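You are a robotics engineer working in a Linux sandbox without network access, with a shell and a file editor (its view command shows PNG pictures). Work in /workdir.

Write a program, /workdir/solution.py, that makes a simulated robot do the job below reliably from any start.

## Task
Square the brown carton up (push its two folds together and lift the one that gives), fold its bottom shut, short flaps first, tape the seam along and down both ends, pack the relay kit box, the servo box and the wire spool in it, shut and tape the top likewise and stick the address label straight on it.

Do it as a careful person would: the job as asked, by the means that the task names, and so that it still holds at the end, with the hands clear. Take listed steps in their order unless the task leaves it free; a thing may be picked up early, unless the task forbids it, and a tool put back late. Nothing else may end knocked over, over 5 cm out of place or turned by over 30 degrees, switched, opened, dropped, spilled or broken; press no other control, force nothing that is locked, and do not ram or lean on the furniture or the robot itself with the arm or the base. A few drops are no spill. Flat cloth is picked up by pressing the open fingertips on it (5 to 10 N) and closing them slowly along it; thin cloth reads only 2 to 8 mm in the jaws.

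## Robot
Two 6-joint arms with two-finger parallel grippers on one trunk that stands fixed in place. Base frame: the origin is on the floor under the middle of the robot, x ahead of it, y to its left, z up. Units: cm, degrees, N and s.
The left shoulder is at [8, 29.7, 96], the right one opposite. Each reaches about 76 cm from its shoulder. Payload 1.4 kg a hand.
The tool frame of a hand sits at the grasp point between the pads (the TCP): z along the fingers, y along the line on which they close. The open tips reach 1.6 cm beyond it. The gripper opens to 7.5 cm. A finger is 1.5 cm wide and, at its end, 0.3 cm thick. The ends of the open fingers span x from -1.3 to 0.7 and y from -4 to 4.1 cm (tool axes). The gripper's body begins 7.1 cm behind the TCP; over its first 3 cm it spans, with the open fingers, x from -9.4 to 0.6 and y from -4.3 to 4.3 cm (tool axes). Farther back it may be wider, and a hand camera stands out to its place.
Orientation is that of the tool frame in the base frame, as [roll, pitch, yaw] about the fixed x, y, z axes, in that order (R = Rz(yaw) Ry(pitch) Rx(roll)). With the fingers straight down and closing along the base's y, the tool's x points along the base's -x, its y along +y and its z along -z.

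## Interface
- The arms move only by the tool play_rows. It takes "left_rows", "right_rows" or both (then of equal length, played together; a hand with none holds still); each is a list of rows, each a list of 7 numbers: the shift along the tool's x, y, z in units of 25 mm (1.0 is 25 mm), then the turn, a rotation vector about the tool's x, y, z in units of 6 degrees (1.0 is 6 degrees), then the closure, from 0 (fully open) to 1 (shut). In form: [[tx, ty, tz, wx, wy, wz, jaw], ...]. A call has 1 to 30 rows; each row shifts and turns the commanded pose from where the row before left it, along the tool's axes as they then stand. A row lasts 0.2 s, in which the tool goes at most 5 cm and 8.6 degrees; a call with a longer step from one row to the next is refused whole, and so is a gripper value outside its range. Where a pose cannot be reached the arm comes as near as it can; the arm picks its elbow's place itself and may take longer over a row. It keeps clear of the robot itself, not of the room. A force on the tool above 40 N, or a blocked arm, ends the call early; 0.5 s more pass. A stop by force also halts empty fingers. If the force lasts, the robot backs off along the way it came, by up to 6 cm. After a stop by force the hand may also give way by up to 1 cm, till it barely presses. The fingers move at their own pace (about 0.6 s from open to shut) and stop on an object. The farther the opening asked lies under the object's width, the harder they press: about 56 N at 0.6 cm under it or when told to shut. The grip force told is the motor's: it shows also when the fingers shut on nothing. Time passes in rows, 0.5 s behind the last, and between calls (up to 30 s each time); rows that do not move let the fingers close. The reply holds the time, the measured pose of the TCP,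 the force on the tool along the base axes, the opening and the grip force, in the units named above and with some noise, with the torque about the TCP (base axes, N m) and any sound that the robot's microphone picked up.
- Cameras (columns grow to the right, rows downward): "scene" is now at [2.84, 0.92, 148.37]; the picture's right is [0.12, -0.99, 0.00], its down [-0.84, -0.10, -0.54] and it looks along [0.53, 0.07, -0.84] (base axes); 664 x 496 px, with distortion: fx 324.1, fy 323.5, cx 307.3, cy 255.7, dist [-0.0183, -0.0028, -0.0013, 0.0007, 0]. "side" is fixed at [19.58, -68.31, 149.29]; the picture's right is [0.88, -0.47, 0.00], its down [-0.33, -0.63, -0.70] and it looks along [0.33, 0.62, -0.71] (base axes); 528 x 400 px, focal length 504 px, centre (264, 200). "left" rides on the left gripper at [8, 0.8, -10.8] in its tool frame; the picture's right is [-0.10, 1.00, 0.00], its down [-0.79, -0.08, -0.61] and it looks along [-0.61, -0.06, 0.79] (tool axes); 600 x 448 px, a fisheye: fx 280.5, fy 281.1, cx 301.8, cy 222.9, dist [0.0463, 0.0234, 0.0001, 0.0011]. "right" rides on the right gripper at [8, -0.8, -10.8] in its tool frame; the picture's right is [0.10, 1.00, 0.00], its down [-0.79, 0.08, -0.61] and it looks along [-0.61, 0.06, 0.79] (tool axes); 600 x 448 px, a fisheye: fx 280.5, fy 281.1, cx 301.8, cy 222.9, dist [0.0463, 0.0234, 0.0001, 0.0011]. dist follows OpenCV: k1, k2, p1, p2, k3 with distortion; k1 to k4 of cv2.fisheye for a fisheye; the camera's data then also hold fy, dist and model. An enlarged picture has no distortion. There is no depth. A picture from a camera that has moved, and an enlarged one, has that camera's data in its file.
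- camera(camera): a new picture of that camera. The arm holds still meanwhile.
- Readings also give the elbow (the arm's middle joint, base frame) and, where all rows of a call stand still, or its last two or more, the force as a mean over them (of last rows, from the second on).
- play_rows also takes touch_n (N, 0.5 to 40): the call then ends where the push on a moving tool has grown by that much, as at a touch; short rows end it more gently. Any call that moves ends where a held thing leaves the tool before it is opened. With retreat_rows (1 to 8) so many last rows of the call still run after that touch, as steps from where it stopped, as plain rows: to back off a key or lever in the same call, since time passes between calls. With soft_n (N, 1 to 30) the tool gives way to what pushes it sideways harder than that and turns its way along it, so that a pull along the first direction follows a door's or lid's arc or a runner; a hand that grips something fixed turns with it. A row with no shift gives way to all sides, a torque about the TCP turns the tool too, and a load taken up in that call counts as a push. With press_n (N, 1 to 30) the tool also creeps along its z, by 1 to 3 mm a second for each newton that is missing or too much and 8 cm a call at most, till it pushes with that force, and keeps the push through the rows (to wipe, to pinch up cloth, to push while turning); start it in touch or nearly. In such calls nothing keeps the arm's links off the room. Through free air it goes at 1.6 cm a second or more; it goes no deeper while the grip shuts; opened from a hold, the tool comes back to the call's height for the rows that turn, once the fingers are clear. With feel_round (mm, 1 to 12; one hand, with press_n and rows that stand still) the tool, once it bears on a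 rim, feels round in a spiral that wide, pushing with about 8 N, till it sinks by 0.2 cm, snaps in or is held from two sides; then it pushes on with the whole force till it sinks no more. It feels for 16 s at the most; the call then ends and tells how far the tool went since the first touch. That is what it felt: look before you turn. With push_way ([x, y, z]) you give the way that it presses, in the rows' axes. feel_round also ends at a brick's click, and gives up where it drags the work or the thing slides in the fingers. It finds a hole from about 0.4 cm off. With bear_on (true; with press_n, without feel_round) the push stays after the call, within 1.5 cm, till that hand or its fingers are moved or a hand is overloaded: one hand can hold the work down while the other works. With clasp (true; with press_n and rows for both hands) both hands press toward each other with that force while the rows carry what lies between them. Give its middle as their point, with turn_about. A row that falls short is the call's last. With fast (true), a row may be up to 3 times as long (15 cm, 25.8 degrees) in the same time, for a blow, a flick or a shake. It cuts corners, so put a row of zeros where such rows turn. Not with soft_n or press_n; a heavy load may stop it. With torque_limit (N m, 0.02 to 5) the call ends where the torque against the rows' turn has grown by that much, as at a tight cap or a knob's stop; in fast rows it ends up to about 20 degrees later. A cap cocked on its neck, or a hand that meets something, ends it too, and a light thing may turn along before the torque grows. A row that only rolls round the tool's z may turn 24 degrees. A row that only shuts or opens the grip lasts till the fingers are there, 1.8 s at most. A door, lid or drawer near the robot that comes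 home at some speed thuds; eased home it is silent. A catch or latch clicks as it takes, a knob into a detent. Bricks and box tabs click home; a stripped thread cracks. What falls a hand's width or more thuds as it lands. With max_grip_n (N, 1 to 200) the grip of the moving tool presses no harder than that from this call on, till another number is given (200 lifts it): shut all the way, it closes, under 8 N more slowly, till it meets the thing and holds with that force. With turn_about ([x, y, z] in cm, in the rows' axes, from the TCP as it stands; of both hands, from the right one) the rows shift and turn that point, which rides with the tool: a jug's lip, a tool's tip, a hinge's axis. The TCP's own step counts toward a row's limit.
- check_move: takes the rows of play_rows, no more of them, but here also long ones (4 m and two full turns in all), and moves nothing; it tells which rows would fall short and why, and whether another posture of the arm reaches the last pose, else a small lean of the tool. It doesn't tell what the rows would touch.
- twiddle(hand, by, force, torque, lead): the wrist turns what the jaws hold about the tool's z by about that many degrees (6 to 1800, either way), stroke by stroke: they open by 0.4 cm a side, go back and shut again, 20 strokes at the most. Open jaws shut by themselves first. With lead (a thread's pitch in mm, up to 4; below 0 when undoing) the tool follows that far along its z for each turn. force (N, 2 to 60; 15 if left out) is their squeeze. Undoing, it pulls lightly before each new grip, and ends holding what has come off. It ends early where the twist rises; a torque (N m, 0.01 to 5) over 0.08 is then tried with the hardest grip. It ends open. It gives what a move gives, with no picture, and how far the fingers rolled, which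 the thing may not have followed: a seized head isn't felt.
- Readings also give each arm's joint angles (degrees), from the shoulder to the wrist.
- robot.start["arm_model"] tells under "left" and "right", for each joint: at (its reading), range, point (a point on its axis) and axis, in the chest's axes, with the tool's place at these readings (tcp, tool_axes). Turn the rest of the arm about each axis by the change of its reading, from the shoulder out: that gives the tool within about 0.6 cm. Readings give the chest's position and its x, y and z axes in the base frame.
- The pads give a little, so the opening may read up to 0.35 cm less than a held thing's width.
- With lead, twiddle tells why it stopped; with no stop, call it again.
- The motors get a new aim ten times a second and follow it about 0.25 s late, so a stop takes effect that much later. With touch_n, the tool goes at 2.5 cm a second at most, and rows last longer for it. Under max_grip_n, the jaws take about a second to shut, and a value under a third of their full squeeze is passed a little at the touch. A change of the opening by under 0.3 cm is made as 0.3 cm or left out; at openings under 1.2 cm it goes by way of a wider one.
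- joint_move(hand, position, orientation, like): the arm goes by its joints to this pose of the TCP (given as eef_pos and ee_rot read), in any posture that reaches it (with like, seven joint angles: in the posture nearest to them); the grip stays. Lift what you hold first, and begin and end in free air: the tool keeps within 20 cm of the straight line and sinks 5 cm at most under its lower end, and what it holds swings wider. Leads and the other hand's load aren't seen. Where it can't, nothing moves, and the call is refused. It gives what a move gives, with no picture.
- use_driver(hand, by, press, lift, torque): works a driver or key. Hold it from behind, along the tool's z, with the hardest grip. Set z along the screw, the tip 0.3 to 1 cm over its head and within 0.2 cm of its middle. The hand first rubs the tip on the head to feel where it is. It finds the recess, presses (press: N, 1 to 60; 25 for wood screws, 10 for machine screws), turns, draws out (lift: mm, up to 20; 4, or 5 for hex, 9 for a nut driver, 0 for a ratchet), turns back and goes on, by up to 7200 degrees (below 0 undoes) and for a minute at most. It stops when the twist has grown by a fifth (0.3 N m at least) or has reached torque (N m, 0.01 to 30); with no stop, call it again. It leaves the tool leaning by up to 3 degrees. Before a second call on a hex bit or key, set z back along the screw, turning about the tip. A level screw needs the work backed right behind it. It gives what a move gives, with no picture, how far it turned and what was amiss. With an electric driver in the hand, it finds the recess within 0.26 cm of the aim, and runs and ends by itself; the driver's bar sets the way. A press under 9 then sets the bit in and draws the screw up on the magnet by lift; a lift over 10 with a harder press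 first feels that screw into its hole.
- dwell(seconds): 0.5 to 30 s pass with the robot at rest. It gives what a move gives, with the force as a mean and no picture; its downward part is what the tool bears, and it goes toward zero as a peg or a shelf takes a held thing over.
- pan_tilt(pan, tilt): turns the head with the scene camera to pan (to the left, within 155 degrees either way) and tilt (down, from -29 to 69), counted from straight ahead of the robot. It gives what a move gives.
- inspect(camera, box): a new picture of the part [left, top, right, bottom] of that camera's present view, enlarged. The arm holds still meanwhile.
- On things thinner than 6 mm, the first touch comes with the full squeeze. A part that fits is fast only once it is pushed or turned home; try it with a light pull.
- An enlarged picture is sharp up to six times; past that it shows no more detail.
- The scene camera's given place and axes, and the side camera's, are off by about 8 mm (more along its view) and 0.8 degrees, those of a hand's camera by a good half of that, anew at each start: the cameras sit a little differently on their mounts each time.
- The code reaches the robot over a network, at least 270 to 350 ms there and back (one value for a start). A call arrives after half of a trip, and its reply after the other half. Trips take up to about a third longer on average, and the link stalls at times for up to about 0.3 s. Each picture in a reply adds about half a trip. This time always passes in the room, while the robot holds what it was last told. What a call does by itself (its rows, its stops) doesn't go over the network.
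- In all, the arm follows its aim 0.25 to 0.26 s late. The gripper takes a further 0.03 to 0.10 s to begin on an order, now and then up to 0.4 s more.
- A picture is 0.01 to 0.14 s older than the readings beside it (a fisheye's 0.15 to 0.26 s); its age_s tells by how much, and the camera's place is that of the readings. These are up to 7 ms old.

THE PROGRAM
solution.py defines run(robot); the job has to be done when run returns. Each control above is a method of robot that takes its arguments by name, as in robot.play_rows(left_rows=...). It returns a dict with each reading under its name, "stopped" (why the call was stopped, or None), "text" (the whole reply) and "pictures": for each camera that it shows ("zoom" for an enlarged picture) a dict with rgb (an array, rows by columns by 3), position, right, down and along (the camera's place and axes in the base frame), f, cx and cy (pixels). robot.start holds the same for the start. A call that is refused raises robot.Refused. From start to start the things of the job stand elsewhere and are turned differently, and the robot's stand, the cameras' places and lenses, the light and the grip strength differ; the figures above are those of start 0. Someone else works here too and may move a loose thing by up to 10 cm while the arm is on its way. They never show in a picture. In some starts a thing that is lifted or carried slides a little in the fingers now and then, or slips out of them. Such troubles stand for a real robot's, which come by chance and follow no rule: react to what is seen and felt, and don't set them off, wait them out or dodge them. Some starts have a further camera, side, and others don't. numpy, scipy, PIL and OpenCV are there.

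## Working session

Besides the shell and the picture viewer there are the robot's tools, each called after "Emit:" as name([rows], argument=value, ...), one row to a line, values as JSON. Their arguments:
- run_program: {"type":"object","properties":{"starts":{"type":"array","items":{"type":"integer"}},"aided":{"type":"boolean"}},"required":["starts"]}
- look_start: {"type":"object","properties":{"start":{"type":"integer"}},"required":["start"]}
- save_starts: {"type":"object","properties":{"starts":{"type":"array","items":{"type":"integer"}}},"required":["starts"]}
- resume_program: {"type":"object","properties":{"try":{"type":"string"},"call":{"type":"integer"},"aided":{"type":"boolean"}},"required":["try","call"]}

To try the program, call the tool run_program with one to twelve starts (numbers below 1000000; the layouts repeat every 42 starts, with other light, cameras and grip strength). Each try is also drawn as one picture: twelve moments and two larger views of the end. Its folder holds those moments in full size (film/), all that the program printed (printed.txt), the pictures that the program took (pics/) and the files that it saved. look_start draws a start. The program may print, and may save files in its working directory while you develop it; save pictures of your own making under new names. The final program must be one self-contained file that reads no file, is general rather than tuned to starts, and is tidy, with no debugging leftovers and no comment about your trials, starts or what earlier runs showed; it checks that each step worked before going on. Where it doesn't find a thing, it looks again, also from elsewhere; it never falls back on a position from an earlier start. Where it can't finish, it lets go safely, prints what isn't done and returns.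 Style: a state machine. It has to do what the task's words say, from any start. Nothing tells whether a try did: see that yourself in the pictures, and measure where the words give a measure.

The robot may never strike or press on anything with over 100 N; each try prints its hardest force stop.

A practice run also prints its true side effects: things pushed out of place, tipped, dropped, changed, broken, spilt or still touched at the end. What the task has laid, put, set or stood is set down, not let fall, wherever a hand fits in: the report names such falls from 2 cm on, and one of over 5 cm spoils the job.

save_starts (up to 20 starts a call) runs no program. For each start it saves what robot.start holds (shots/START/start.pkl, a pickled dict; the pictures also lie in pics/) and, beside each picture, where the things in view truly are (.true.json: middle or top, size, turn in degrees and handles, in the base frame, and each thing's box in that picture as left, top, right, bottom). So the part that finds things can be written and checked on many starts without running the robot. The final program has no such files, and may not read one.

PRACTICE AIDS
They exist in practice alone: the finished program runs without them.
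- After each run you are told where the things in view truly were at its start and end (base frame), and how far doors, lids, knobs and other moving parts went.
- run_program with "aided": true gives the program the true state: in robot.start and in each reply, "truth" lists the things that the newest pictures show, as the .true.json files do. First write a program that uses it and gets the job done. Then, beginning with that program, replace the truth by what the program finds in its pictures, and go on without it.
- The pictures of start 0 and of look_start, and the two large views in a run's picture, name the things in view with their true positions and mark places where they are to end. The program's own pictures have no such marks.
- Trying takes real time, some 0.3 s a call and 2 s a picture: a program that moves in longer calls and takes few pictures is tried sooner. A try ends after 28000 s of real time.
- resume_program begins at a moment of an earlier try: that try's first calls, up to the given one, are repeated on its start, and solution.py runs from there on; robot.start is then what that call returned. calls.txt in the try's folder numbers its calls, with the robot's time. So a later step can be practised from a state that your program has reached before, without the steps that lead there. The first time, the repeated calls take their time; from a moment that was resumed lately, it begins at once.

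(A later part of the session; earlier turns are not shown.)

```bash
cd /workdir; cat src/j_worker.py
```

```text
# ---------------------------------------------------------------- what all steps share

RAISED = vec(0, -10, 60, 35, 90, 0)                     # joint angles that leave the table in view
LEANING = vec(20, 40, 35, 10, 90, 0)                    # and such that uncover what lies beside the shoulder
FINDERS = {'gun': find_gun, 'label': find_label, **{name: lambda shot, name=name: find_item(shot, name) for name in ITEMS}}
Held = namedtuple('Held', 'name grip place')            # the place is where it can be set down


class Worker:
    """Looks at the carton and the things, moves the carton, and takes up and sets down things."""

    def __init__(self, robot):
        self.robot, self.room, self.carton, self.held = robot, Room(), None, {}
        self.gun_home, self.doubted = None, np.zeros(3)
        self.arms = Arms(robot, lambda: self.room.boxes() + (self.carton.panels() if self.carton else []))
        self.eyes = Eyes(robot, self.arms)

    def raise_arms(self, *hands):
        goals = {hand: forward(hand, RAISED)[2:] for hand in hands or HANDS}
        far = {hand: goal for hand, goal in goals.items() if np.linalg.norm(goal[0] - self.arms.aim[hand][0]) > 3}
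        if far:
            self.arms.travel(far)
        for hand in goals:
            self.arms.resettle(hand)

    def look(self, *guesses, refolded=False):
        """Finds how the carton stands, close to a guess if it can, else by a search of the table; returns the picture."""
        guesses = guesses or (self.carton,)
        for attempt in range(4):
            centre = guesses[0].centre
            fit = CartonFit(self.eyes.close_up(centre, 24), centre)
            seen = max((fit.best(guess, guess.loose_flaps(refolded)) for guess in guesses), key=fit.score)
            if fit.doubt(seen) < 0.2 and np.linalg.norm(seen.centre - centre) < 6:
                self.carton = seen
                return fit.shot
            self.raise_arms()
            pan = heading(centre) + (0, 25, -25, 0)[attempt]
            guesses = (seen,) if fit.doubt(seen) < 0.2 else find_carton(self.eyes.turn_head(pan, 57), self.carton) or guesses
        raise Failed('the carton is not to be made out')

    def still_there(self):
        """Looks again when the hands have come near, as the carton may have been moved meanwhile."""
        before = self.carton
        fit = CartonFit(self.eyes.close_up(before.centre, 24), before.centre)
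        seen = fit.best(before, rigid=True)
        if np.abs(seen.points - before.points)[WALLS].max() > 1.3 and fit.score(seen) > fit.score(before) + 15:
            self.carton = seen
            raise Moved('the carton has been moved')

    def views(self):
        """Pictures of the table: wide ones from side to side, enlarged ones, and such with an arm out of the way."""
        for pan in (0, 40, -40):
            yield self.eyes.turn_head(pan, 57)
        for x, y in ((32, 20), (56, 16), (44, -14), (46, -46), (60, 44)):
            yield self.eyes.close_up(vec(x, y, TABLE), 23)
        for hand in (RIGHT, LEFT):
            self.arms.travel({hand: forward(hand, LEANING)[2:]})
            yield self.eyes.turn_head(70 * SIGN[hand], 57)
            yield self.eyes.close_up(vec(16, 55 * SIGN[hand], TABLE), 23)
            self.raise_arms(hand)

    def find(self, name):
        """Looks for a thing where it was last seen, then all round; behind the carton it counts as being where it was."""
        self.raise_arms()
        finder, last = FINDERS[name], self.room.places.get(name)

        def closely(rough):
            return finder(self.eyes.close_up(placed(ROLL * 0.7 if name == 'gun' else 3 * Z, rough), 19 if name == 'gun' else 14))

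        place = None if last is None else closely(last)
        hidden = last is not None and self.eyes.view.hides(self.carton.hull(), placed(3 * Z, last))
        if place is None:
            rough = first_found(map(finder, islice(self.views(), 2 if hidden else None)))
            if rough is None and not hidden:
                raise Failed('the %s is not to be seen' % name)
            place = last if rough is None else first_found((closely(rough), rough))
        self.room.places[name] = place

    def close_look(self, hand, name):
        """How far a thing lies from where it is thought to be, as the hand above it sees it."""
        place = self.room.places[name]
        seen = find_near(self.eyes.from_hand(hand), name, place)
        off = np.zeros(3) if seen is None else seen - place
        if seen is None or np.linalg.norm(off[:2]) > 2.5 or abs(off[2]) > 20:
            doubted, self.doubted = self.doubted, place
            if np.linalg.norm(doubted[:2] - place[:2]) > 1:
                raise Moved('the %s is not where it was' % name)
        return off * (X + Y)

    # -- moving the carton

    def approach(self, plan, jaw):
        self.arms.travel({hand: poses[0] for hand, poses in plan.poses.items()}, jaw)
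        self.still_there()

    def play(self, plan, steps, **options):
        return self.arms.follow([{hand: poses[k] for hand, poses in plan.poses.items()} for k in steps], **options)

    def by_flaps(self, plan, pause=None, seconds=0):
        """Takes hold of flaps, goes through the plan and lets go."""
        hands, count, before = list(plan.poses), len(next(iter(plan.poses.values()))), self.carton
        self.approach(plan, 1 - FLAP_OPEN[bool(before.tilt)] / 7.5)
        self.play(plan, [1], step=1.2)
        if before.tilt:
            self.arms.grip(hands, 0.7)
            self.play(plan, [2], step=0.5, jaws=dict.fromkeys(hands, 0.82), jaws_over=(0, 0.6))
        held = self.arms.grip(hands, 1) > 0.1
        if held:
            self.play(plan, range(2, pause or count - 1), step=1.5)
            if pause:
                self.arms.wait(seconds)
                self.play(plan, range(pause, count - 1), step=1.5)
            self.carton = plan.goal
        self.arms.grip(hands, 0.55)
        self.play(plan, [-1 if held else 0], step=1.5)
        self.raise_arms(*hands)
        self.look(*((self.carton, before) if before.tilt else ()))
        if not held:
            raise Failed('the flap was missed')

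    def by_clasp(self, plan):
        """Carries the carton between the fingertips."""
        self.approach(plan, 1)
        self.play(plan, [1], step=0.6)
        courses = [{hand: poses[k] for hand, poses in plan.poses.items()} for k in range(1, len(plan.poses[LEFT]) - 1)]
        force = 9 if self.carton.flaps[4:].min() > 80 or self.carton.flaps[:4].min() > 80 else 4
        self.arms.follow([{hand: pressing(hand, pose, force * unit(poses[OTHER[hand]][0] - pose[0])) for hand, pose in poses.items()}
                          for poses in courses], step=1)
        before, self.carton = self.carton, plan.goal
        self.play(plan, [-2, -1], step=0.6)
        self.raise_arms()
        self.look(plan.goal, before)

    def bring(self, ideal, plan, good=1.0, spread=30):
        """Takes the carton to a place where `plan` can be done, if it isn't at one, and returns that plan."""
        for attempt in range(4):
            self.carton = self.carton.facing(ideal[2])
            made = plan(self.carton)
            if attempt == 3 or made and made.score >= good:
                break
            move = partial(plan_move, self.room, self.carton)
            goal, way = first_good(stations(self.room, self.carton, ideal, spread), lambda goal: weakest(move(goal), lambda: plan(goal)), good + 0.4)
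            if not made and attempt < 2 and (not way or move(goal).score < 0.3):
                halfway = self.carton.toward(self.carton.but(place=ideal), 0.5)
                way = top([way, first_good(stations(self.room, self.carton, halfway.place, 10), move)[1]])
            if not way or made and made.score > way.score - 0.3:
                break
            (self.by_flaps if len(way.poses) == 1 else self.by_clasp)(way)
            good = min(good, way.score / 2)
        if not made:
            raise Failed('there is no room to work on the carton')
        return made

    # -- taking up and setting down

    def take_up(self, hand, name, grip, poses, width):
        """Goes down through the first two poses and shuts the jaws on a thing of that width."""
        arms = self.arms
        arms.travel({hand: poses[0]}, 0.2 if name == 'gun' else 0)
        off = self.close_look(hand, name)
        arms.line(hand, *[(p + off, R) for p, R in poses[:2]], step=1)
        if not (2 * ITEMS[SPOOL][1][2] if name == SPOOL else width) - 0.7 < arms.grip([hand], 1) < width + 0.7:
            arms.grip([hand], 0)
            arms.line(hand, poses[0], step=1.5)
            raise Failed('the %s was missed' % name)
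        self.held[hand] = Held(name, grip, self.room.places.pop(name) + off)
        arms.load[hand] = in_tool(grip, GUN_BALLS + vec(0, 0, 0, 1.5) if name == 'gun' else item_balls(name))

    def let_go(self, hand, opening):
        self.arms.grip([hand], max(0, 1 - opening / 7.5))
        self.arms.load[hand] = ()
        return self.held.pop(hand)

    def check_hold(self, hand):
        if self.arms.opening(hand) < 1:
            raise Failed('the %s has slipped from the hand' % self.let_go(hand, 7.5).name)

    def take_gun(self, grip):
        place = self.room.places['gun']
        grasp = gun_grasp(place, grip)
        self.take_up(RIGHT, 'gun', grip, [backed(grasp, 7), grasp], 2 * HANDLE[1])
        self.gun_home = place if self.gun_home is None else self.gun_home
        self.arms.line(RIGHT, laden(gun_grasp(self.held[RIGHT].place, grip, 3), grip), step=0.7)

    def lay_gun(self, place):
        """Lowers the gun from just above a place, until the table bears it, and lets go."""
        grip = self.held[RIGHT].grip
        self.arms.line(RIGHT, laden(gun_grasp(place, grip, 2.5), grip), step=1)
        self.check_hold(RIGHT)
        self.arms.line(RIGHT, laden(gun_grasp(place, grip), grip, 0.5), gun_grasp(place, grip, -0.2), step=0.4)
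        self.let_go(RIGHT, 6)
        self.room.places['gun'] = place
        self.arms.line(RIGHT, backed(gun_grasp(place, grip), 7), step=1.5)

    def move_gun(self, goal):
        plan = plan_gun_move(self.room, self.carton, self.room.places['gun'], goal)
        if not plan:
            raise Failed('there is no room to move the gun')
        self.take_gun(plan.goal)
        self.arms.line(RIGHT, *[laden(pose, plan.goal) for pose in plan.poses[RIGHT][2:-2]], step=1.2)
        self.lay_gun(goal)
        self.find('gun')

    def set_down(self, hand, place=None):
        """Sets down what a hand holds, at a place or else where it was taken from."""
        name, grip, home = self.held[hand]
        place = home if place is None else place
        if name == 'gun':
            above = [laden(gun_grasp(place, grip, lift), grip) for lift in (19, 15, 11, 7)]      # high, in case its nose droops
            self.arms.travel({RIGHT: next((pose for pose in above if inverse(RIGHT, *pose)[1] > 5), above[-1])})
            self.lay_gun(place)
        else:
            plan = plan_pick(self.room, self.carton, name, hand, grip, place)
            if not plan:
                raise Failed('there is no room to set the %s down' % name)
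            self.arms.travel({hand: plan.poses[hand][2]})
            self.check_hold(hand)
            self.arms.line(hand, plan.poses[hand][1], step=0.7)
            self.let_go(hand, 7.5)
            self.room.places[name] = place
            self.arms.line(hand, plan.poses[hand][0], step=1.5)

    def recover(self):
        """Takes the push off the work, lifts the hands, sets down what they hold and looks at the carton."""
        arms = self.arms
        low = {hand: arms.pose(hand) for hand in HANDS if arms.balls(hand)[:, 2].min() < TABLE + 24}
        if RIGHT in low and RIGHT in self.held and self.held[RIGHT].name == 'gun':
            low[RIGHT] = laden(low[RIGHT], self.held[RIGHT].grip)
        if low:
            on_flaps = {hand: 0.7 for hand in low if 0.15 < arms.opening(hand) < 0.6}
            arms.follow([low], step=0.7, jaws=on_flaps)
            arms.follow([{hand: (p + 7 * Z, R) for hand, (p, R) in low.items()}], step=1)
        for hand in list(self.held):
            self.check_hold(hand)
            self.set_down(hand)
        self.raise_arms()
        if self.carton:
            self.look(refolded=True)


class Stroke:
    """Runs the gun's roller over the carton: x counts toward its far end and z from its top."""

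    def __init__(self, arms, eyes, carton):
        self.arms, self.eyes, self.carton = arms, eyes, carton
        self.side, self.aside, self.heard = 0.0, 0.0, ''        # aside: how far the roller is beside its reading

    def roller(self):
        return self.arms.point(RIGHT, in_tool(WORK_GRIP, ROLLER))

    def sight(self):
        """Sees by how much the roller is off the seam beyond what the arm's readings tell; says whether it is near."""
        off = find_roller(self.eyes.close_up(self.roller(), 14), self.roller(), self.arms.pose(RIGHT)[1] @ WORK_GRIP.R[2])
        if off is not None:
            self.step_aside(self.aside - off @ self.carton.R[:, 1])
        return off is not None and abs(self.aside) < 3.5

    def step_aside(self, by):
        self.side, self.aside = self.side + by, self.aside - by

    def command(self, x, z, steepness, push=(0, 0)):
        pose = laden(gun_pose(self.carton, x, self.side, z, steepness), WORK_GRIP)
        return pressing(RIGHT, pose, self.carton.R @ vec(push[0], 0, push[1]), in_tool(WORK_GRIP, ROLLER))

    def go(self, x, z, steepness, push=(0, 0), step=0.5):
        """Goes there, pushing along x and z with so many newtons, and returns the x and z that it got to."""
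        if not self.arms.line(RIGHT, self.command(x, z, steepness, push), step=step):
            raise Failed('the gun is held up')
        self.heard += ''.join(re.findall('heard:.*', self.arms.reply['text']))
        x, y, z = (self.roller() - self.carton.on_top(0, 0)) @ self.carton.R
        self.side = np.clip(self.side - 0.35 * np.clip(y + self.aside, -1, 1), -4, 4)
        return x, z

    def up_far_end(self):
        """Rolls up the far wall, lifts over its edge and starts along the top; returns the height of the top."""
        for push, shift in ((7, 0), (9, 1.3), (9, -2.6)):
            self.step_aside(shift)
            self.go(15, -TAPE_DOWN, FAR_WALL, step=1)
            self.go(14, -TAPE_DOWN, FAR_WALL)
            x, _ = self.go(12, -TAPE_DOWN, FAR_WALL, (-push, 0))
            if x < 8:
                raise Failed('the roller does not meet the far end')
            wall, _ = self.go(x, -1.4, FAR_WALL, (-push, 0))
            if 'rip' in self.heard:
                break
        else:
            raise Failed('the tape does not stick')
        self.go(wall, -0.3, FAR_WALL, (-5, 0))
        self.go(wall, 0.3, FAR_WALL, (-3, 0))
        self.go(wall + 1, 0.6, FAR_WALL)
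        self.go(wall + 1, 2.9, FAR_WALL)
        x, _ = self.go(wall - 0.9, 2.9, FAR_WALL)
        _, z = self.go(2 * wall - 2.2 - x, 1, FAR_WALL - 2, (0, -3))
        z = self.along([wall - 1.6, wall - 3.2], [FAR_WALL - 3, FAR_WALL - 6], z)
        self.sight()
        return self.along((5, 3), (82, FIRST_STRETCH), z)

    def along(self, places, slopes, z):
        """Rolls along the top, each step pressing anew from the height that it has found."""
        for x, steepness in zip(places, slopes):
            _, z = self.go(x, z, steepness, (0, -8), 0.7)
        return z

    def down_near_end(self, z):
        level, edge = self.along(np.linspace(1, -7, 5), np.linspace(FIRST_STRETCH, NEAR_WALL, 6)[1:], z), -7
        for along in np.arange(-8, -16, -0.5):
            x, z = self.go(along, level, NEAR_WALL, (0, -8 if along > -10 else -7))
            edge = x if z > level - 0.25 else edge
            if z < level - 0.8:
                break
        for push, shift in ((7, 0), (9, 1.3), (9, -2.6)):
            self.step_aside(shift)
            self.go(edge - 2.4, level - 2.6, NEAR_WALL)
            self.heard = ''
            wall, _ = self.go(edge - 1.6, level - 2.8, NEAR_WALL, (push, 0))
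            self.go(wall, level - 1.5 - TAPE_DOWN, NEAR_WALL, (push, 0))
            if 'rip' in self.heard:
                break
        stuck = 'rip' in self.heard
        for steepness in (40, 48, CUTTING, CUTTING + 8):
            if self.heard.rfind('snap') <= self.heard.rfind('rip'):
                self.go(wall, level - 1.5 - TAPE_DOWN, steepness, (5, 0))
        for x, z, steepness in GUN_COURSE[-2:]:
            self.go(x, z, steepness, step=1)
        return stuck and self.heard.rfind('snap') > self.heard.rfind('rip')
```

```bash
cd /workdir; cat src/k_job.py
```

```text
# ---------------------------------------------------------------- the job

class Job(Worker):
    """The state machine: each state does one step, checks it and names the next state."""

    def __init__(self, robot):
        super().__init__(robot)
        self.bottom_done, self.packer, self.label_twist, self.pin = False, LEFT, None, None
        self.drags, self.squeezes, self.refolds, self.regrips, self.shifts = 0, 0, 0, 0, Counter()
        self.to_calibrate = sorted(2 * HANDS)           # each arm has two goes

    def survey(self):
        self.raise_arms()
        shots = self.eyes.calibrate()
        found = {}
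        for name, finder in {'carton': find_flat, **FINDERS}.items():
            found[name] = first_found(map(finder, chain(shots, self.views())))
            if found[name] is None:
                raise Failed('the %s is not to be seen' % name)
        self.carton = Carton(found.pop('carton'), 90, 2)
        self.room.places.update(found)
        shot = max(shots, key=lambda shot: shot.axes[2] @ unit(self.carton.centre - shot.origin))
        known = shot.outline(self.room.boxes()[1:] + [self.carton.hull(), PLATE], 1.2)
        self.room.edge = edge = find_edge(shot, self.carton.centre, known)
        left = rz(edge[2])[:2, 1]
        wall = max([place[:2] @ left + 12 for place in found.values()] + [vec(x, 43) @ left for x in (-15, 15)])
        self.room.places['wall'] = np.r_[edge[:2] + wall * left, edge[2]]
        leaflet = find_leaflet(shot, edge, known)
        if leaflet is not None:
            self.room.places['leaflet'] = leaflet
        self.packer = LEFT if np.mean([found[name][1] for name in ITEMS]) > 0 else RIGHT
        self.raise_arms()
        self.look()
        return 'calibrate'

    def calibrate(self):
        """Measures how far the next arm stands from its readings."""
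        if not self.to_calibrate:
            return 'park_gun'
        hand, flat, views = self.to_calibrate.pop(0), self.carton, []
        for pose in plan_sightings(self.room, flat, hand):
            self.arms.travel({hand: pose}, 0, room=4)
            views.append((self.eyes.from_hand(hand), self.arms.reading(hand)))
        self.raise_arms()
        self.look()
        if np.abs(self.carton.points - flat.points).max() > 1:
            self.to_calibrate.insert(0, hand)
            raise Moved('the carton has been moved')
        errors, self.eyes.hand_mounts[hand], good = find_arm_errors(hand, views, self.carton)
        self.arms.set_errors(hand, errors)
        self.to_calibrate = [other for other in self.to_calibrate if other != hand or not good]
        return 'calibrate'

    # -- squaring up

    def park_gun(self):
        """Lays the gun aside, to make room for the carton and ready for the grip that it is used with."""
        parking = plan_gun_parking(self.room, self.carton)
        if parking is not None and self.gun_home is None:
            self.find('gun')
            self.move_gun(parking)
        return 'square_up'

    def square_up(self):
        flat, room = self.carton, self.room
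        if flat.corner > 30:
            return 'stand_up'

        def outlook(carton, landings):
            return weakest(plan_squaring(room, carton), lambda: plan_standing(room, squared(carton), landings))

        plan, here = plan_squaring(room, flat), outlook(flat, 120)
        if not plan or self.drags < 5 and (not here or here.score < 0.3):
            goals = stations(room, flat, SQUARING_PLACE, beside=SQUARING_HANDS)
            for some, landings in ((goals, 3), (goals[:12], 120)):
                _, way = first_good(some, lambda goal: weakest(plan_drag(room, flat, goal), lambda: outlook(goal, landings)), 1.2)
                if way and (not here or way.score > here.score + 0.3):
                    self.drag(way)
                    return 'square_up'
                if here:
                    break
        if not plan:
            raise Failed('there is no room to square the carton up')
        self.lift_fold(plan)
        if self.carton.corner < 30:
            raise Failed('the carton stayed flat')
        return 'stand_up'

    def lift_fold(self, plan):
        """The carton gives only when both fingertips meet the folds between the two boards.

        So they stand on the table: the left ones shut, the right ones opened till the upper finger is as high as its fold."""
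        arms, flat = self.arms, self.carton
        along, R = flat.R[:, 0], {hand: plan.poses[hand][0][1] for hand in HANDS}
        tips = {hand: plan.poses[hand][0][0] + R[hand] @ TIP for hand in HANDS}
        gauge = 1 - ((FOLD_HEIGHT + 0.15 * wrap(-self.squeezes, 3)) / abs(R[RIGHT][2, 1]) - 0.6) / 7.5

        def push(force, tip, down=0):
            forces = {LEFT: 0.9 * force * along - 4 * Z, RIGHT: -force * along - down * Z}
            goals = {hand: pressing(hand, tip_at(at, R[hand]), forces[hand]) for hand, at in ((LEFT, tips[LEFT]), (RIGHT, tip))}
            return arms.play({hand: between(arms.aim[hand], goal, max(4, steps_between(arms.aim[hand], goal, 1.5, 4)))
                              for hand, goal in goals.items()})

        def span():
            return (arms.point(RIGHT) - arms.point(LEFT)) @ along

        arms.travel({hand: tip_at(tips[hand] + 5 * Z, R[hand]) for hand in HANDS}, 1)
        self.still_there()
        self.squeezes += 1
        arms.grip([RIGHT], gauge)
        for below in (0, 0.8, 0.6):
            arms.follow([{hand: tip_at(tips[hand] - below * Z, R[hand]) for hand in HANDS}], step=0.4)
            tips = {hand: vec(*tips[hand][:2], arms.point(hand)[2]) for hand in HANDS}
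        push(0, tips[RIGHT] + 0.45 * Z)
        arms.grip([RIGHT], 1)
        arms.shift(RIGHT, -4.8 * along, step=0.5)
        tips = {hand: vec(*arms.point(hand)[:2], tips[hand][2]) for hand in HANDS}
        push(0, tips[RIGHT] + 1.1 * along + 0.45 * Z)
        arms.grip([RIGHT], gauge)
        push(0, tips[RIGHT] + 1.1 * along, 3)
        fold = tips[RIGHT] + 0.6 * along
        push(8, fold, 3)
        shut = span()
        for force, height in ((13, 0), (15, 1.2), (20, 1.6), (25, 2), (29, 2.4)):
            if not push(force, fold + height * Z) or span() < shut - 3:
                break
        for angle, force in ((22, 18), (33, 12), (45, 7)):
            push(force, fold_arc(flat, fold, [angle])[0])
        opened = span() < shut - 3.2
        if opened:
            for angle, force in ((60, 5), (75, 4), (90, 4), (100, 4), (107, 4)):
                push(force, fold_arc(flat, fold, [angle])[0], 2)
            arms.wait(12)
        back = fold_arc(flat, fold, (90, 75, 60, 45) if opened else (30, 15, 6))
        arms.follow([{LEFT: tip_at(tips[LEFT], R[LEFT]), RIGHT: tip_at(tip + 0.6 * along, R[RIGHT])} for tip in back], step=1)
        arms.follow([{LEFT: tip_at(tips[LEFT] + 2.5 * (Z - 0.7 * along), R[LEFT]),
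                      RIGHT: tip_at(back[-1] + 3 * along + 4 * Z, R[RIGHT])}], step=1.5)
        self.raise_arms()
        self.look(squared(flat), flat)

    def drag(self, plan):
        """Slides the flat carton under two fingertips, making up for what the soft joints leave undone."""
        arms, ahead = self.arms, dict.fromkeys(HANDS, np.zeros(3))

        def above(step, height):
            return {hand: (poses[step][0] + height * Z, poses[step][1]) for hand, poses in plan.poses.items()}

        def pressed(step):
            return {hand: pressing(hand, (p + ahead[hand], R), -7 * Z) for hand, (p, R) in above(step, 0).items()}

        arms.travel(above(0, 4), 1)
        self.still_there()
        self.drags += 1
        arms.follow([above(0, 0.5), pressed(0)], step=0.8)
        goals = {hand: arms.point(hand) + poses[3][0] - poses[0][0] for hand, poses in plan.poses.items()}
        arms.follow([pressed(step) for step in (1, 2, 3)], step=0.8)
        for _ in range(3):
            ahead = {hand: ahead[hand] + np.clip(goals[hand] - arms.point(hand), -1.5, 1.5) * (X + Y) for hand in HANDS}
            arms.follow([pressed(3)], step=0.5)
        arms.follow([above(3, 0.5), above(3, 4)], step=1)
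        self.raise_arms()
        self.look(plan.goal, self.carton)

    def stand_up(self):
        """Tips the lying carton so that its working end is on top."""
        if self.carton.tilt:
            self.by_flaps(self.bring(TIPPING_PLACE, lambda c: plan_standing(self.room, c, 120 if c is self.carton else 3), -0.3))
        if self.carton.tilt:
            raise Failed('the carton did not stand up')
        return 'pick' if self.bottom_done else 'true_up'

    def true_up(self):
        """Bends the corner creases past square until the tube stays square."""
        for seconds in (4, 15, 30):
            off = self.carton.corner - 90
            if abs(off) < 5:
                break
            corner = WIDEST_CORNER + 3 if off < 0 else 60 - off / 2
            plan = self.bring(FLAP_PLACE, lambda c: plan_shear(self.room, c, corner), 0.3, 60)
            self.by_flaps(plan, 7, seconds)
        if abs(self.carton.corner - 90) > 9:
            raise Failed('the carton will not stay square')
        return 'fold_short'

    # -- folding and taping

    def fold_short(self):
        """Folds both short flaps in and pinches them against their walls till they set."""
        for _ in range(2):
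            if self.carton.flaps[SHORT].min() > 85 or self.carton.flaps[LONG].max() > 30:
                return 'fold_long'
            plan = self.bring(FLAP_PLACE, lambda c: plan_short(self.room, c), 0.7)
            self.approach(plan, 1 - PINCH_OPEN / 7.5)
            self.play(plan, range(1, 5), step=1.2)
            self.arms.grip(HANDS, 1 - PINCH_SHUT / 7.5)
            self.arms.wait(30)
            self.arms.grip(HANDS, 1 - PINCH_OPEN / 7.5)
            self.play(plan, [5], step=1.5)
            self.raise_arms()
            self.look(self.carton.folded(SHORT, 90), refolded=True)
        if self.carton.flaps[SHORT].min() < 75:
            raise Failed('a short flap springs back too far')
        return 'fold_long'

    def fold_long(self):
        """Folds one long flap down and holds it till it sets, while the other hand backs the carton."""
        enough = 44 - 4 * self.refolds
        if self.carton.flaps[LONG].min() > enough:
            self.refolds = 0
            return 'fetch_gun'
        self.bring(TAPING_PLACE, lambda c: weakest(plan_long(self.room, c), lambda: plan_tape(self.room, c) or Plan(-0.3, None)))
        walls, arms = facing_walls(self.carton, LONG), self.arms
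        hand = RIGHT if self.carton.flaps[walls[RIGHT]] <= enough else LEFT
        poses = plan_long(self.room, self.carton).poses
        arc, backing = poses[hand][:6], poses[OTHER[hand]][6]
        off = backing[0] + 2 * self.carton.outward(walls[OTHER[hand]]), backing[1]
        arms.travel({hand: arc[0], OTHER[hand]: off}, 1)
        self.still_there()
        arms.line(OTHER[hand], backing, step=0.7)
        force = vec(0, 4, 0)
        for angle in (*range(0, 91, 10), *[90, 100, 108][:1 + self.refolds]):
            axes = self.carton.folded([walls[hand]], angle).axes[4 + walls[hand]] * vec(1, -1, 1)
            tip = flap_arc(self.carton, walls[hand], [angle], LONG_RADIUS)[0]
            arms.line(hand, pressing(hand, tip_at(tip, arc[0][1]), axes @ force), step=0.6)
            force = np.clip(force + 3.5 * (tip - arms.point(hand)) @ axes, (-5, 2, -3), (5, 20, 6))
        arms.wait(25)
        arms.line(OTHER[hand], off, step=0.7)
        arms.line(hand, *arc[:0:-1], step=1.2)
        self.raise_arms()
        self.look(self.carton.folded([walls[hand]], 52), refolded=True)
        if self.carton.flaps[walls[hand]] <= enough:
            self.refolds += 1
            raise Failed('a long flap springs back too far')
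        return 'fold_long'

    def fetch_gun(self):
        self.find('gun')
        self.bring(TAPING_PLACE, lambda c: plan_tape(self.room, c), 0.3)
        for _ in range(3):
            plan = plan_gun_grasp(self.room, self.carton, self.room.places['gun'], WORK_GRIP)
            if plan and plan.score > 0.6:
                self.take_gun(WORK_GRIP)
                self.arms.line(RIGHT, laden(plan.poses[RIGHT][2], WORK_GRIP), step=1.5)
                return 'tape'
            parking = plan_gun_parking(self.room, self.carton)
            if parking is not None:
                self.move_gun(parking)
        raise Failed('the gun cannot be taken in hand')

    def tape(self):
        """The left hand holds the flaps down while the gun runs up the far end, along the seam and down the near end."""
        arms, plan = self.arms, plan_tape(self.room, self.carton)
        if not plan:
            raise Failed('there is no room to tape the carton')
        shut, left = self.carton.folded(WALLS, 90), plan.poses[LEFT]
        stroke = Stroke(arms, self.eyes, shut)
        arms.travel({RIGHT: stroke.command(*GUN_COURSE[0])})
        self.check_hold(RIGHT)
        stroke.go(*GUN_COURSE[0])
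        if not stroke.sight() and self.regrips < 2:
            self.regrips += 1
            raise Failed('the gun has slipped in the hand')
        self.regrips = 0
        arms.travel({LEFT: left[0]}, 0)
        self.still_there()
        arms.line(LEFT, left[1], step=0.6)
        arms.line(LEFT, left[2], pressing(LEFT, left[2], -18 * Z), step=0.4, jaw=0.35, jaws_over=(0, 0.5))
        if arms.point(LEFT)[2] > shut.on_top(0, 0)[2] + 2:
            raise Failed('the long flaps do not close')
        level = stroke.up_far_end()
        arms.line(LEFT, left[2], left[1], step=0.6)
        arms.line(LEFT, left[3], step=1, jaw=1)
        arms.line(LEFT, pressing(LEFT, left[4], -15 * Z), step=0.5)
        finished = stroke.down_near_end(level)
        arms.line(LEFT, left[4], backed(left[4], 2.5), backed(left[3], 2.5), step=0.6)
        self.raise_arms(LEFT)
        self.set_down(RIGHT)
        self.raise_arms()
        if taped_share(self.look(shut), self.carton) < 0.9 or not finished:
            self.carton = self.carton.folded(LONG, 60)
            raise Failed('the tape is not laid all along')
        return 'return_gun' if self.bottom_done else 'turn_over'

    def turn_over(self):
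        """Lays the carton on its side, open end toward the robot."""
        if self.carton.tilt == 0:
            self.by_clasp(self.bring(TIPPING_PLACE, lambda c: abs(c.place[2] + 90) < 25 and plan_clasp(self.room, c, c.but(tilt=-90)), 0.7))
        if self.carton.tilt != -90:
            raise Failed('the carton did not tip over')
        self.carton, self.bottom_done = self.carton.other_end(), True
        return 'stand_up'

    # -- packing

    def unpacked(self):
        return next((name for name in ITEMS if name not in self.carton.contents), None)

    def take_item(self, name, plan, grip):
        (hand, poses), = plan.poses.items()
        self.take_up(hand, name, grip, poses, grip_width(name, grip))
        self.arms.line(hand, poses[2], step=1.5)
        return hand

    def pick(self):
        name, hand = self.unpacked(), self.packer
        if name is None:
            return 'fold_short'
        self.find(name)
        self.carton = self.carton.facing(PACKING_PLACE[hand][2])
        spots = stations(self.room, self.carton, PACKING_PLACE[hand])[:10]
        if self.shifts[name] < 3 and not any(packing_picks(self.room, spot, name, hand) for spot in spots):
            return 'shift' if any_picks(self.room, None, name) else 'nudge'
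        if slots_for(self.carton, name)[0, 1] < 0:
            return 'turn_round'
        plan = self.bring(PACKING_PLACE[hand], lambda c: plan_item(self.room, c, name, hand), 0.3)
        self.take_item(name, plan, plan.goal)
        return 'put'

    def turn_round(self):
        """Turns the carton so that the next slot comes to the side away from the packing arm, where the hand has room."""
        ideals = [PACKING_PLACE[self.packer] + angle * Z for angle in (180, -180, 140, -140, 110, -110)]
        goals = [goal for ideal in ideals for goal in stations(self.room, self.carton, ideal, 0)[:4]]
        _, plan = first_good(goals, lambda goal: plan_carry(self.room, self.carton, goal))
        if not plan:
            raise Failed('there is no room to turn the carton round')
        self.by_flaps(plan)
        return 'pick'

    def nudge(self):
        """Slides a thing that is hemmed in out into the open."""
        name = self.unpacked()
        (hand, (above, start, end, off)), = self.bring(PACKING_PLACE[self.packer], lambda c: plan_nudge(self.room, c, name), 0.1).poses.items()
        self.arms.travel({hand: above}, 1)
        self.arms.line(hand, start, pressing(hand, start, -5 * Z), pressing(hand, end, -5 * Z), end, off, step=0.6)
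        return 'pick'

    def shift(self):
        """Sets a thing that lies badly for packing down in a better spot."""
        name = self.unpacked()
        plan = self.bring(PACKING_PLACE[self.packer], lambda c: plan_shift(self.room, c, name, self.packer), 0.1)
        grip, spot = plan.goal
        self.shifts[name] += 1
        self.set_down(self.take_item(name, plan, grip), spot)
        self.raise_arms()
        return 'pick'

    def put(self):
        (hand, (name, grip, _)), = self.held.items()
        plan = plan_put(self.room, self.carton, name, hand, grip)
        if not plan:
            raise Failed('there is no room for the %s in the carton' % name)
        self.approach(plan, None)
        self.check_hold(hand)
        self.play(plan, range(1, 5), step=1)
        self.play(plan, [5], step=0.6)
        self.let_go(hand, self.arms.opening(hand) + LET_GO)
        self.play(plan, range(4, -1, -1), step=1.2)
        return 'check_in'

    def check_in(self):
        """Looks into the carton for the thing that was handled last."""
        name = self.unpacked()
        self.raise_arms()
        seen = find_inside(self.look(), self.carton, name)
        if seen is not None:
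            slot = min(slots_for(self.carton, name), key=lambda slot: np.linalg.norm(slot - seen))
            self.carton = self.carton.but(contents={**self.carton.contents, name: slot if np.linalg.norm(slot - seen) < 3.5 else seen})
        return 'pick'

    # -- finishing

    def return_gun(self):
        self.find('gun')
        aim = home = self.gun_home
        for leeway in (1, 1, 1.3, 1.6):
            place = self.room.places['gun']
            if np.linalg.norm(placed(ROLL, place) - placed(ROLL, home)) < 2.5 * leeway and abs(wrap(place[2] - home[2])) < 14 * leeway:
                return 'peel'
            self.move_gun(aim)
            aim = aim + np.clip(wrap(home - self.room.places['gun']), (-2, -2, -10), (2, 2, 10))
        raise Failed('the gun is not back in its place')

    def peel(self):
        self.find('label')
        plan, arms = self.bring(TAPING_PLACE, lambda c: plan_label(self.room, c), 0.4), self.arms
        arms.travel({LEFT: plan.poses[LEFT][0]}, 0.35)
        self.play(plan, (1, 2), step=0.5)
        arms.grip([LEFT], 1)
        self.play(plan, (3, 4, 5), step=0.5)
        self.label_twist, arms.load[LEFT] = plan.goal, in_tool(Grip(np.zeros(3), plan.goal), LABEL_BALLS)
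        return 'stick'

    def stick(self):
        """Lays the label on the carton, pins its far end and lets go of its near end."""
        arms = self.arms
        if self.pin and arms.opening(LEFT) > 0.6:
            return 'smooth'
        plan = plan_stick(self.room, self.carton, self.label_twist)
        if not plan:
            raise Failed('there is no room to stick the label on')
        left, right = plan.poses[LEFT], plan.poses[RIGHT]
        arms.travel({LEFT: left[0]})
        if find_label(self.eyes.close_up(placed(FEED_HEIGHT * Z, self.room.places['label']), 14)) is not None:
            arms.load[LEFT] = ()
            return 'peel'
        self.still_there()
        arms.line(LEFT, *left[1:5], step=0.5)
        self.pin, arms.load[LEFT] = right[5], ()
        arms.travel({RIGHT: right[4]}, 1)
        arms.line(RIGHT, self.pin, pressing(RIGHT, self.pin, -6 * Z), step=0.5)
        arms.line(LEFT, left[5], step=0.15, jaw=0.84, jaws_over=(0, 1))
        arms.line(LEFT, left[6], step=0.5)
        arms.line(LEFT, left[7], step=2)
        arms.line(RIGHT, self.pin, right[4], step=1)
        return 'smooth'

    def smooth(self):
        """Presses the middle and the near end of the label down."""
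        pin, R = self.pin
        for x in (0, -4):
            spot = pin + (x - PINNING[5][0]) * self.carton.R[:, 0], R
            above = spot[0] + 2.5 * Z, R
            self.arms.travel({RIGHT: above}, 1)
            self.arms.line(RIGHT, spot, pressing(RIGHT, spot, -6 * Z), spot, above, step=0.9)
        return 'check_label'

    def check_label(self):
        self.raise_arms()
        label = find_stuck_label(self.look(), self.carton)
        if label is None:
            raise Failed('the label is not to be seen on the carton')
        print('%s: the label is %.0f degrees off the seam.' % ('Done' if abs(label[2]) < 10 else 'Not done', abs(label[2])))
        return None
```

```bash
cd /workdir; cat src/e_fit.py src/e_carton.py src/l_run.py src/i_eyes.py
```

```text
# ---------------------------------------------------------------- seeing how the carton stands

RIM = np.array([(a, 0, b) if k else (b, 0, a) for k in (0, 1) for b in (-1, 1) for a in np.linspace(-0.88, 0.88, 7)])
RIM_WAYS = np.repeat([Z, X], len(RIM) // 2, 0)


class CartonFit:
    """Rates how well a carton explains a picture, by the card within its outline and the contrast along its edges."""

    def __init__(self, shot, near):
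        self.shot = shot
        self.scale = scale = shot.scale(near)
        self.shrink = min(1.0, 4 / scale)
        vote = np.where(shot.colour('card') | shot.colour('tape'), 1.0, -1.0) * shot.free
        self.vote = cv2.resize(vote, None, fx=self.shrink, fy=self.shrink, interpolation=cv2.INTER_AREA)
        self.cell = 1 / (self.shrink * scale) ** 2
        slopes = np.array([np.gradient(cv2.GaussianBlur(image, (0, 0), 0.05 * scale))[::-1]
                           for image in (shot.light, shot.red - shot.blue)]) * scale
        across = np.linalg.norm(np.einsum('dk,cdvu->kcvu', DIRECTIONS[:, :24:3], slopes), axis=1)
        across = across / (across + 0.5)
        self.contrast = np.array([cv2.GaussianBlur((across[k] - 0.5 * across[k - 4] - 0.1) * shot.free, (0, 0), 0.15 * scale)
                                  for k in range(8)])

    def outline(self, carton):
        mask = np.zeros(self.vote.shape, np.uint8)
        pixels = np.clip((self.shot.pixels(carton.points) + 0.5) * self.shrink - 0.5, -2000, 2000)
        for corners in np.round(16 * pixels).astype(np.int32):
            cv2.fillConvexPoly(mask, cv2.convexHull(corners), 1, shift=4)
        return mask

    def area_score(self, carton):
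        return self.cell * self.vote[self.outline(carton) > 0].sum()

    def edges(self, carton):
        """The contrast at the points of the panels' rims that are in sight, and the length that each point stands for.

        Rims that fall together in the picture share their length."""
        turned = np.swapaxes(carton.axes, 1, 2)
        points = (carton.middles[:, None] + (RIM * carton.half[:, None]) @ turned).reshape(-1, 3)
        ways, lengths = (RIM_WAYS @ turned).reshape(-1, 3), (carton.half @ RIM_WAYS.T).ravel() / 3.5
        local = (points - carton.middles[:, None]) @ carton.axes
        eye = (self.shot.origin - carton.middles[:, None]) @ carton.axes
        share = local[..., 1] / (local[..., 1] - eye[..., 1] + 1e-9)
        through = np.abs(local + share[..., None] * (eye - local))[..., ::2] < carton.half[:, None, ::2]
        seen = ~((share > 0.003) & (share < 1) & through.all(-1)).any(0) & self.shot.shows(points)
        pixels = self.shot.pixels(points[seen])
        ways = (self.shot.pixels(points[seen] + ways[seen]) - pixels) @ (1, 1j) / self.scale + 1e-9
        lengths, ways, spots = lengths[seen] * np.abs(ways), ways / np.abs(ways), pixels @ (1, 1j) / self.scale
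        apart = (spots - spots[:, None]) / ways[:, None]
        common = np.clip((lengths + lengths[:, None]) / 2 - np.abs(apart.real), 0, np.minimum(lengths, lengths[:, None]))
        common *= np.maximum(1 - (apart.imag / 0.7) ** 2, 0) * np.maximum(1 - 10 * (ways / ways[:, None]).imag ** 2, 0)
        normal = np.round(np.angle(ways) / np.pi * 8 + 4) % 8
        return ndimage.map_coordinates(self.contrast, [normal, pixels[:, 1], pixels[:, 0]], order=1), lengths ** 2 / common.sum(1)

    def score(self, carton):
        contrast, lengths = self.edges(carton)
        return self.area_score(carton) + 1.5 * contrast @ lengths

    def centred(self, carton):
        """The carton, slid to where its outline covers the most card."""
        mask = self.outline(carton)
        left, top, width, height = cv2.boundingRect(mask)
        if min(width, height) < 4:
            return carton
        reach = int(14 / np.sqrt(self.cell))
        vote = np.pad(self.vote, reach).astype(np.float32)[top:top + height + 2 * reach, left:left + width + 2 * reach]
        by = cv2.minMaxLoc(cv2.matchTemplate(vote, mask[top:top + height, left:left + width].astype(np.float32), cv2.TM_CCORR))[3]
        pixel = self.shot.pixels(carton.centre) + (np.array(by) - reach) / self.shrink
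        return carton.but(place=np.r_[self.shot.ground(pixel, carton.centre[2]), carton.place[2]])

    def refined(self, carton, steps, flaps=(), rigid=False):
        """Climbs to the best fit, by steps of the given sizes (cm); only the named flaps may move."""
        moves = np.eye(12)[:4] * vec(1, 1, 5, 7, *[0] * 8)
        if carton.tilt == 0:
            moves = np.vstack([moves, moves[2] - 0.7 * moves[3]])
        else:
            moves = np.vstack([moves, moves[3] + np.r_[-0.9 * sin(carton.corner) * carton.R[:2, 0], np.zeros(10)]])
        moves = np.vstack([moves[:3] if rigid or carton.corner < 5 else moves, 10 * np.eye(12)[[4 + k for k in flaps]]])
        state, best = np.r_[carton.place, carton.corner, carton.flaps], self.score(carton)
        for step in steps:
            for _ in range(12):
                before = best
                for move in np.vstack([moves, -moves]):
                    new = state + step * move
                    varied = carton.but(place=new[:3], corner=max(new[3], 2), flaps=new[4:])
                    score = self.score(varied)
                    if score > best:
                        state, best, carton = new, score, varied
                if best < before + 0.05:
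                    break
        return carton

    def best(self, guess, flaps=(), rigid=False):
        """The fit that a guess leads to, with the named flaps free to stand at any of the angles given for them."""
        starts = [guess] + [self.centred(guess.but(place=guess.place + a * Z)) for a in (-25, -12, 0, 12, 25)]
        carton = self.refined(max(starts, key=self.area_score), (1.5, 0.6), (), rigid)
        for _ in range(2):
            for k in flaps:
                carton = max((carton.folded([k], a) for a in flaps[k]), key=self.score)
            carton = self.refined(carton, (0.8, 0.3, 0.12), flaps, rigid)
        return carton

    def doubt(self, carton):
        """The share of a band along the outline that shows card on the wrong side of it."""
        mask, band = self.outline(carton), disc(1.5 / np.sqrt(self.cell))
        inner, outer = (mask > 0) & (cv2.erode(mask, band) == 0), (mask == 0) & (cv2.dilate(mask, band) > 0)
        wrong = np.maximum(-self.vote[inner], 0).sum() + 0.5 * np.maximum(self.vote[outer], 0).sum()
        return (wrong + 20) / (np.abs(self.vote[inner | outer]).sum() + 20)


def find_inside(shot, carton, name):
    """Where a thing's colour shows within the carton, in the carton's axes."""
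    colour, half = ITEMS[name]
    local = np.stack(grid(np.arange(-10, 10.1, 0.5), np.arange(-7, 7.1, 0.5), [FLOOR + 2 * half[2] - DEPTH / 2]), -1)
    seen = local[shot.sample(shot.colour(colour), carton.centre + local @ carton.R.T, 0) > 0]
    return seen[:, :2].mean(0) if len(seen) > 12 else None


def find_seam(shot, carton):
    """The shut carton, slid and turned onto the dark line or the old tape that shows along the middle of its top."""
    y, slope = grid(np.arange(-2.5, 2.51, 0.05), np.arange(-0.2, 0.21, 0.02))
    x = np.arange(-2, 4.6, 0.25)
    points = carton.on_top(0, 0) + x[:, None] * carton.R[:, 0] + (y[:, None] + slope[:, None] * x)[..., None] * carton.R[:, 1]

    def beside(image, by):
        return np.array([shot.sample(image, points + side * by * carton.R[:, 1]) for side in (-1, 1)])

    line = np.clip((beside(shot.light, 0.25) - shot.sample(shot.light, points)).min(0), 0, 1) ** 0.5
    strip = (beside(shot.colour('tape'), 2.2) - beside(shot.colour('tape'), 2.6)).min(0)
    scores = np.maximum(line, strip).mean(1)
    best = scores > scores.max() - 0.03
    moved = np.r_[y[best].mean() * carton.R[:2, 1], np.degrees(slope[best].mean())]
    return carton.but(place=carton.place + moved) if scores.max() > 0.45 else carton


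def taped_share(shot, carton):
    """The share of the seam that is covered with tape."""
    points = np.array([[carton.on_top(x, y) for y in (-1.2, -0.6, 0, 0.6, 1.2)] for x in np.arange(-9.5, 9.6, 0.5)])
    return np.mean(shot.sample(shot.colour('tape'), points).mean(1) > 0.5)


def find_stuck_label(shot, carton):
    """The label's place (x, y, heading) on the carton's top, in the carton's axes."""
    level = carton.on_top(0, 0)[2]
    radius = 0.45 * shot.scale(carton.centre)
    paper = shot.outline([carton.hull()]) & (shot.red - shot.blue < 0.22) & (shot.light > -0.3)
    fits = [shot.fit(blob, cuboid(LABEL, (level - TABLE) * Z), range(0, 180, 15))
            for blob in shot.blobs(opened(closed(paper, radius), 2 * radius), 60, 120, level)]
    place = best_of(fits, 0.5)
    return None if place is None else np.r_[(place - carton.place)[:2] @ carton.R[:2, :2], wrap(place[2] - carton.place[2], 180)]


def find_carton(shot, like):
    """The two likeliest ways in which a carton, with its flaps as they were, stands in a wide picture."""
    fit, guesses = CartonFit(shot, like.centre), []
    stances = [(tilt, like.corner) for tilt in {0, 90, like.tilt}] if like.corner > 30 else []
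    if like.flaps.max() < 30:
        stances += [(90, 2), (90, 55), (0, 60)]
    for blob in shot.blobs(opened(shot.colour('card') | shot.colour('tape'), 2), 220, 3000)[:3]:
        middle = shot.ground((blob.min(0) + blob.max(0)) / 2, TABLE + 6)
        guesses += [fit.centred(like.but(place=np.r_[middle, like.place[2] + a], tilt=tilt, corner=corner))
                    for tilt, corner in stances for a in range(-90, 90, 15)]
    guesses = [fit.refined(guess, (1.5, 0.6)) for guess in sorted(guesses, key=fit.area_score)[-6:]]
    return sorted(guesses, key=fit.score)[:-3:-1]


# ---------------------------------------------------------------- the carton

LENGTH, WIDTH, DEPTH, FLAP, BOARD = 21.0, 15.0, 10.1, 7.5, 0.33
FLOOR = 2 * BOARD
LONG, SHORT = [0, 2], [1, 3]                            # numbers of the walls
WALLS, FLAPS = range(4), range(4, 8)                    # numbers of the panels; the far end's flaps follow


class Carton:
    """Four walls, hinged to a parallelogram, with four flaps at each end; it rests on the table at (x, y, heading).

    Its x runs along the seam and its z to the end that is being worked on; `tilt` turns it about x, to 90 when it lies on
    a long wall. `corner` is 2 when it is flat and 90 when it is square. Flaps are open at 0 and shut at 90; the first four
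    belong to the working end. `contents` holds the places of the packed things in the carton's own axes."""

    def __init__(self, place, tilt=0.0, corner=90.0, flaps=(0,) * 8, contents=()):
        self.place, self.tilt, self.corner, self.flaps = np.array(place, float), tilt, corner, np.array(flaps, float)
        self.R, self.contents = rz(place[2]) @ rx(tilt), dict(contents)
        across = vec(cos(corner), sin(corner), 0)
        way = np.tile([X, across, -X, -across], (3, 1))
        out, up, short = np.cross(way, Z), np.repeat([1, 1, -1], 4)[:, None] * Z, np.arange(12) % 2
        angle = np.r_[np.zeros(4), self.flaps][:, None]
        along, face = cos(angle) * up - sin(angle) * out, cos(angle) * out + sin(angle) * up
        flap = np.arange(12) > 3
        hinges = np.tile([-WIDTH * across, LENGTH * X, WIDTH * across, -LENGTH * X], (3, 1)) / 2
        hinges += up * np.where(flap, DEPTH / 2 - BOARD * short, -DEPTH / 2)[:, None]
        self.half = np.c_[np.where(short, WIDTH, LENGTH) / 2 - 0.2 * flap * (1 + short), np.full(12, BOARD / 2),
                          np.where(flap, FLAP, DEPTH) / 2]
        self.axes = self.R @ np.stack([np.cross(face, along), face, along], -1)
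        middles = (hinges + along * self.half[:, 2:] + face * BOARD / 2) @ self.R.T
        points = middles[:, None] + (CUBE * self.half[:, None]) @ np.swapaxes(self.axes, 1, 2)
        self.centre = vec(place[0], place[1], TABLE - points[..., 2].min())
        self.hinges, self.middles, self.points = self.centre + hinges @ self.R.T, self.centre + middles, self.centre + points

    def but(self, **changes):
        return Carton(**{**{key: getattr(self, key) for key in ('place', 'tilt', 'corner', 'flaps', 'contents')}, **changes})

    def folded(self, walls, angle):
        flaps = self.flaps.copy()
        flaps[walls] = angle
        return self.but(flaps=flaps)

    def toward(self, goal, share):
        return self.but(**{key: (1 - share) * getattr(self, key) + share * getattr(goal, key) for key in ('place', 'tilt', 'corner')})

    def half_turned(self):
        """The same standing carton, counted from its opposite wall."""
        return self.but(place=self.place + vec(0, 0, 180), flaps=self.flaps[[2, 3, 0, 1, 6, 7, 4, 5]],
                        contents={name: -place for name, place in self.contents.items()})

    def facing(self, course):
        """The same carton, with its heading counted as near to `course` as can be."""
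        carton = self if self.tilt or abs(wrap(self.place[2] - course)) <= 90 else self.half_turned()
        return carton.but(place=vec(*self.place[:2], course + wrap(carton.place[2] - course)))

    def other_end(self):
        """The same carton, with the other end as the working end."""
        return Carton(self.place, wrap(self.tilt + 180), 180 - self.corner, self.flaps[[6, 5, 4, 7, 2, 1, 0, 3]])

    def at(self, *local):
        return self.centre + self.R @ local

    def on_top(self, x, y, z=0.0):
        """A point counted from the middle of the shut working end."""
        return self.at(x, y, z + DEPTH / 2 + BOARD)

    def loose_flaps(self, refolded):
        """The flaps that show from above, with the angles at which each may stand."""
        if self.tilt or self.flaps[LONG].min() > 80:
            return {}
        shown = LONG if self.flaps[LONG].max() > 30 else WALLS
        if refolded:
            return {k: np.arange(-40, 92 if k in LONG else 130, 3.0) for k in shown}
        return {k: np.arange(-24, 25, 3.0) for k in shown if self.flaps[k] < 30}

    def outward(self, wall):
        return self.axes[wall, :, 1]

    def panels(self, numbers=range(12), padding=0.0):
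        """Boxes for the panels, padded on the outside."""
        return [Box(self.middles[k] + padding / 2 * self.axes[k, :, 1], self.half[k] + padding / 2 * Y, self.axes[k]) for k in numbers]

    def hull(self):
        local = (self.points.reshape(-1, 3) - self.centre) @ self.R
        return Box(self.at(*(local.max(0) + local.min(0)) / 2), np.ptp(local, axis=0) / 2, self.R)

    def feet(self):
        return self.middles[self.points[..., 2].min(1) < TABLE + 1.5]

    def frame(self):
        """Points along the edges of the panels."""
        shares = np.array([(x, 0, z) for x in np.linspace(-1, 1, 7) for z in (-1, 1)] + [(-1, 0, 0), (1, 0, 0)])
        return (self.middles[:, None] + (shares * self.half[:, None]) @ np.swapaxes(self.axes, 1, 2)).reshape(-1, 3)


STEP_BACK = {'tape': 'fetch_gun', 'put': 'check_in', 'nudge': 'pick', 'shift': 'pick', 'turn_round': 'pick', 'fold_long': 'fold_short'}
PATIENCE, MOST_VISITS = 4, 24                           # failures allowed to a state, and how often it may run at all


class Machine:
    """Runs the states. After a failure it brings the hands to safety and starts that state, or the one before, over."""

    def __init__(self, job):
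        self.job, self.state, self.upset = job, 'survey', False
        self.failures, self.visits = Counter(), Counter()

    def step(self):
        key = self.state, self.job.bottom_done
        self.visits[key] += 1
        if self.failures[key] >= PATIENCE or self.visits[key] > MOST_VISITS:
            return self.give_up()
        try:
            if self.upset:
                self.job.recover()
                self.upset = False
            self.state = getattr(self.job, self.state)()
        except Moved as change:
            print('%s: %s' % (self.state, change))
        except Exception as trouble:
            print('%s: %s' % (self.state, trouble))
            self.failures[key] += 1
            self.state, self.upset = STEP_BACK.get(self.state, self.state), True

    def give_up(self):
        print('Not done: the step "%s" and those after it.' % self.state)
        self.state = None
        for action in (self.job.recover, lambda: self.job.arms.grip(HANDS, 0)):
            try:
                action()
            except Exception as trouble:
                print('While letting go: %s' % trouble)


def run(robot):
    machine = Machine(Job(robot))
    while machine.state:
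        machine.step()
class Eyes:
    """Takes pictures with the head camera and the hand cameras."""

    def __init__(self, robot, arms):
        self.robot, self.arms = robot, arms
        self.mount, self.grey, self.view = np.zeros(6), None, None
        self.hand_mounts = dict.fromkeys(HANDS, np.zeros(6))

    def _shot(self, picture):
        balls = np.vstack([self.arms.balls(hand) for hand in HANDS])
        return Shot(picture, self.mount, self.grey, balls + vec(0, 0, 0, 0.8))

    def turn_head(self, pan, tilt):
        self.robot.pan_tilt(pan=float(pan), tilt=float(np.clip(tilt, 30, 68)))
        self.view = self._shot(self.robot.camera(camera='scene')['pictures']['scene'])
        self.grey = self.view.grey
        return self.view

    def calibrate(self):
        """Looks round, finds how the camera sits on its mount and returns the pictures."""
        shots = [self.turn_head(pan, tilt) for pan, tilt in ((0, 57), (0, 36), (32, 62), (-32, 62))]
        self.mount = find_mount(shots, shots[0].free)
        return [shot.mounted(self.mount) for shot in shots]

    def close_up(self, point, radius):
        """An enlarged picture of what lies within the radius of a point."""
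        way = unit(point - self.view.origin)
        if way @ self.view.axes[2] < cos(16):
            self.turn_head(heading(way), np.degrees(np.arcsin(-way[2])))
        middle, half = self.view.pixels(point), radius * self.view.scale(point) * vec(1.33, 1)
        box = np.clip([middle - half, middle + half], 0, (self.view.width, self.view.height))
        return self._shot(self.robot.inspect(camera='scene', box=[int(v) for v in box.ravel()])['pictures']['zoom'])

    def from_hand(self, hand):
        shot = Shot(self.robot.camera(camera=hand)['pictures'][hand], self.hand_mounts[hand])
        return shot.carried(self.arms.reading(hand), self.arms.pose(hand))
```

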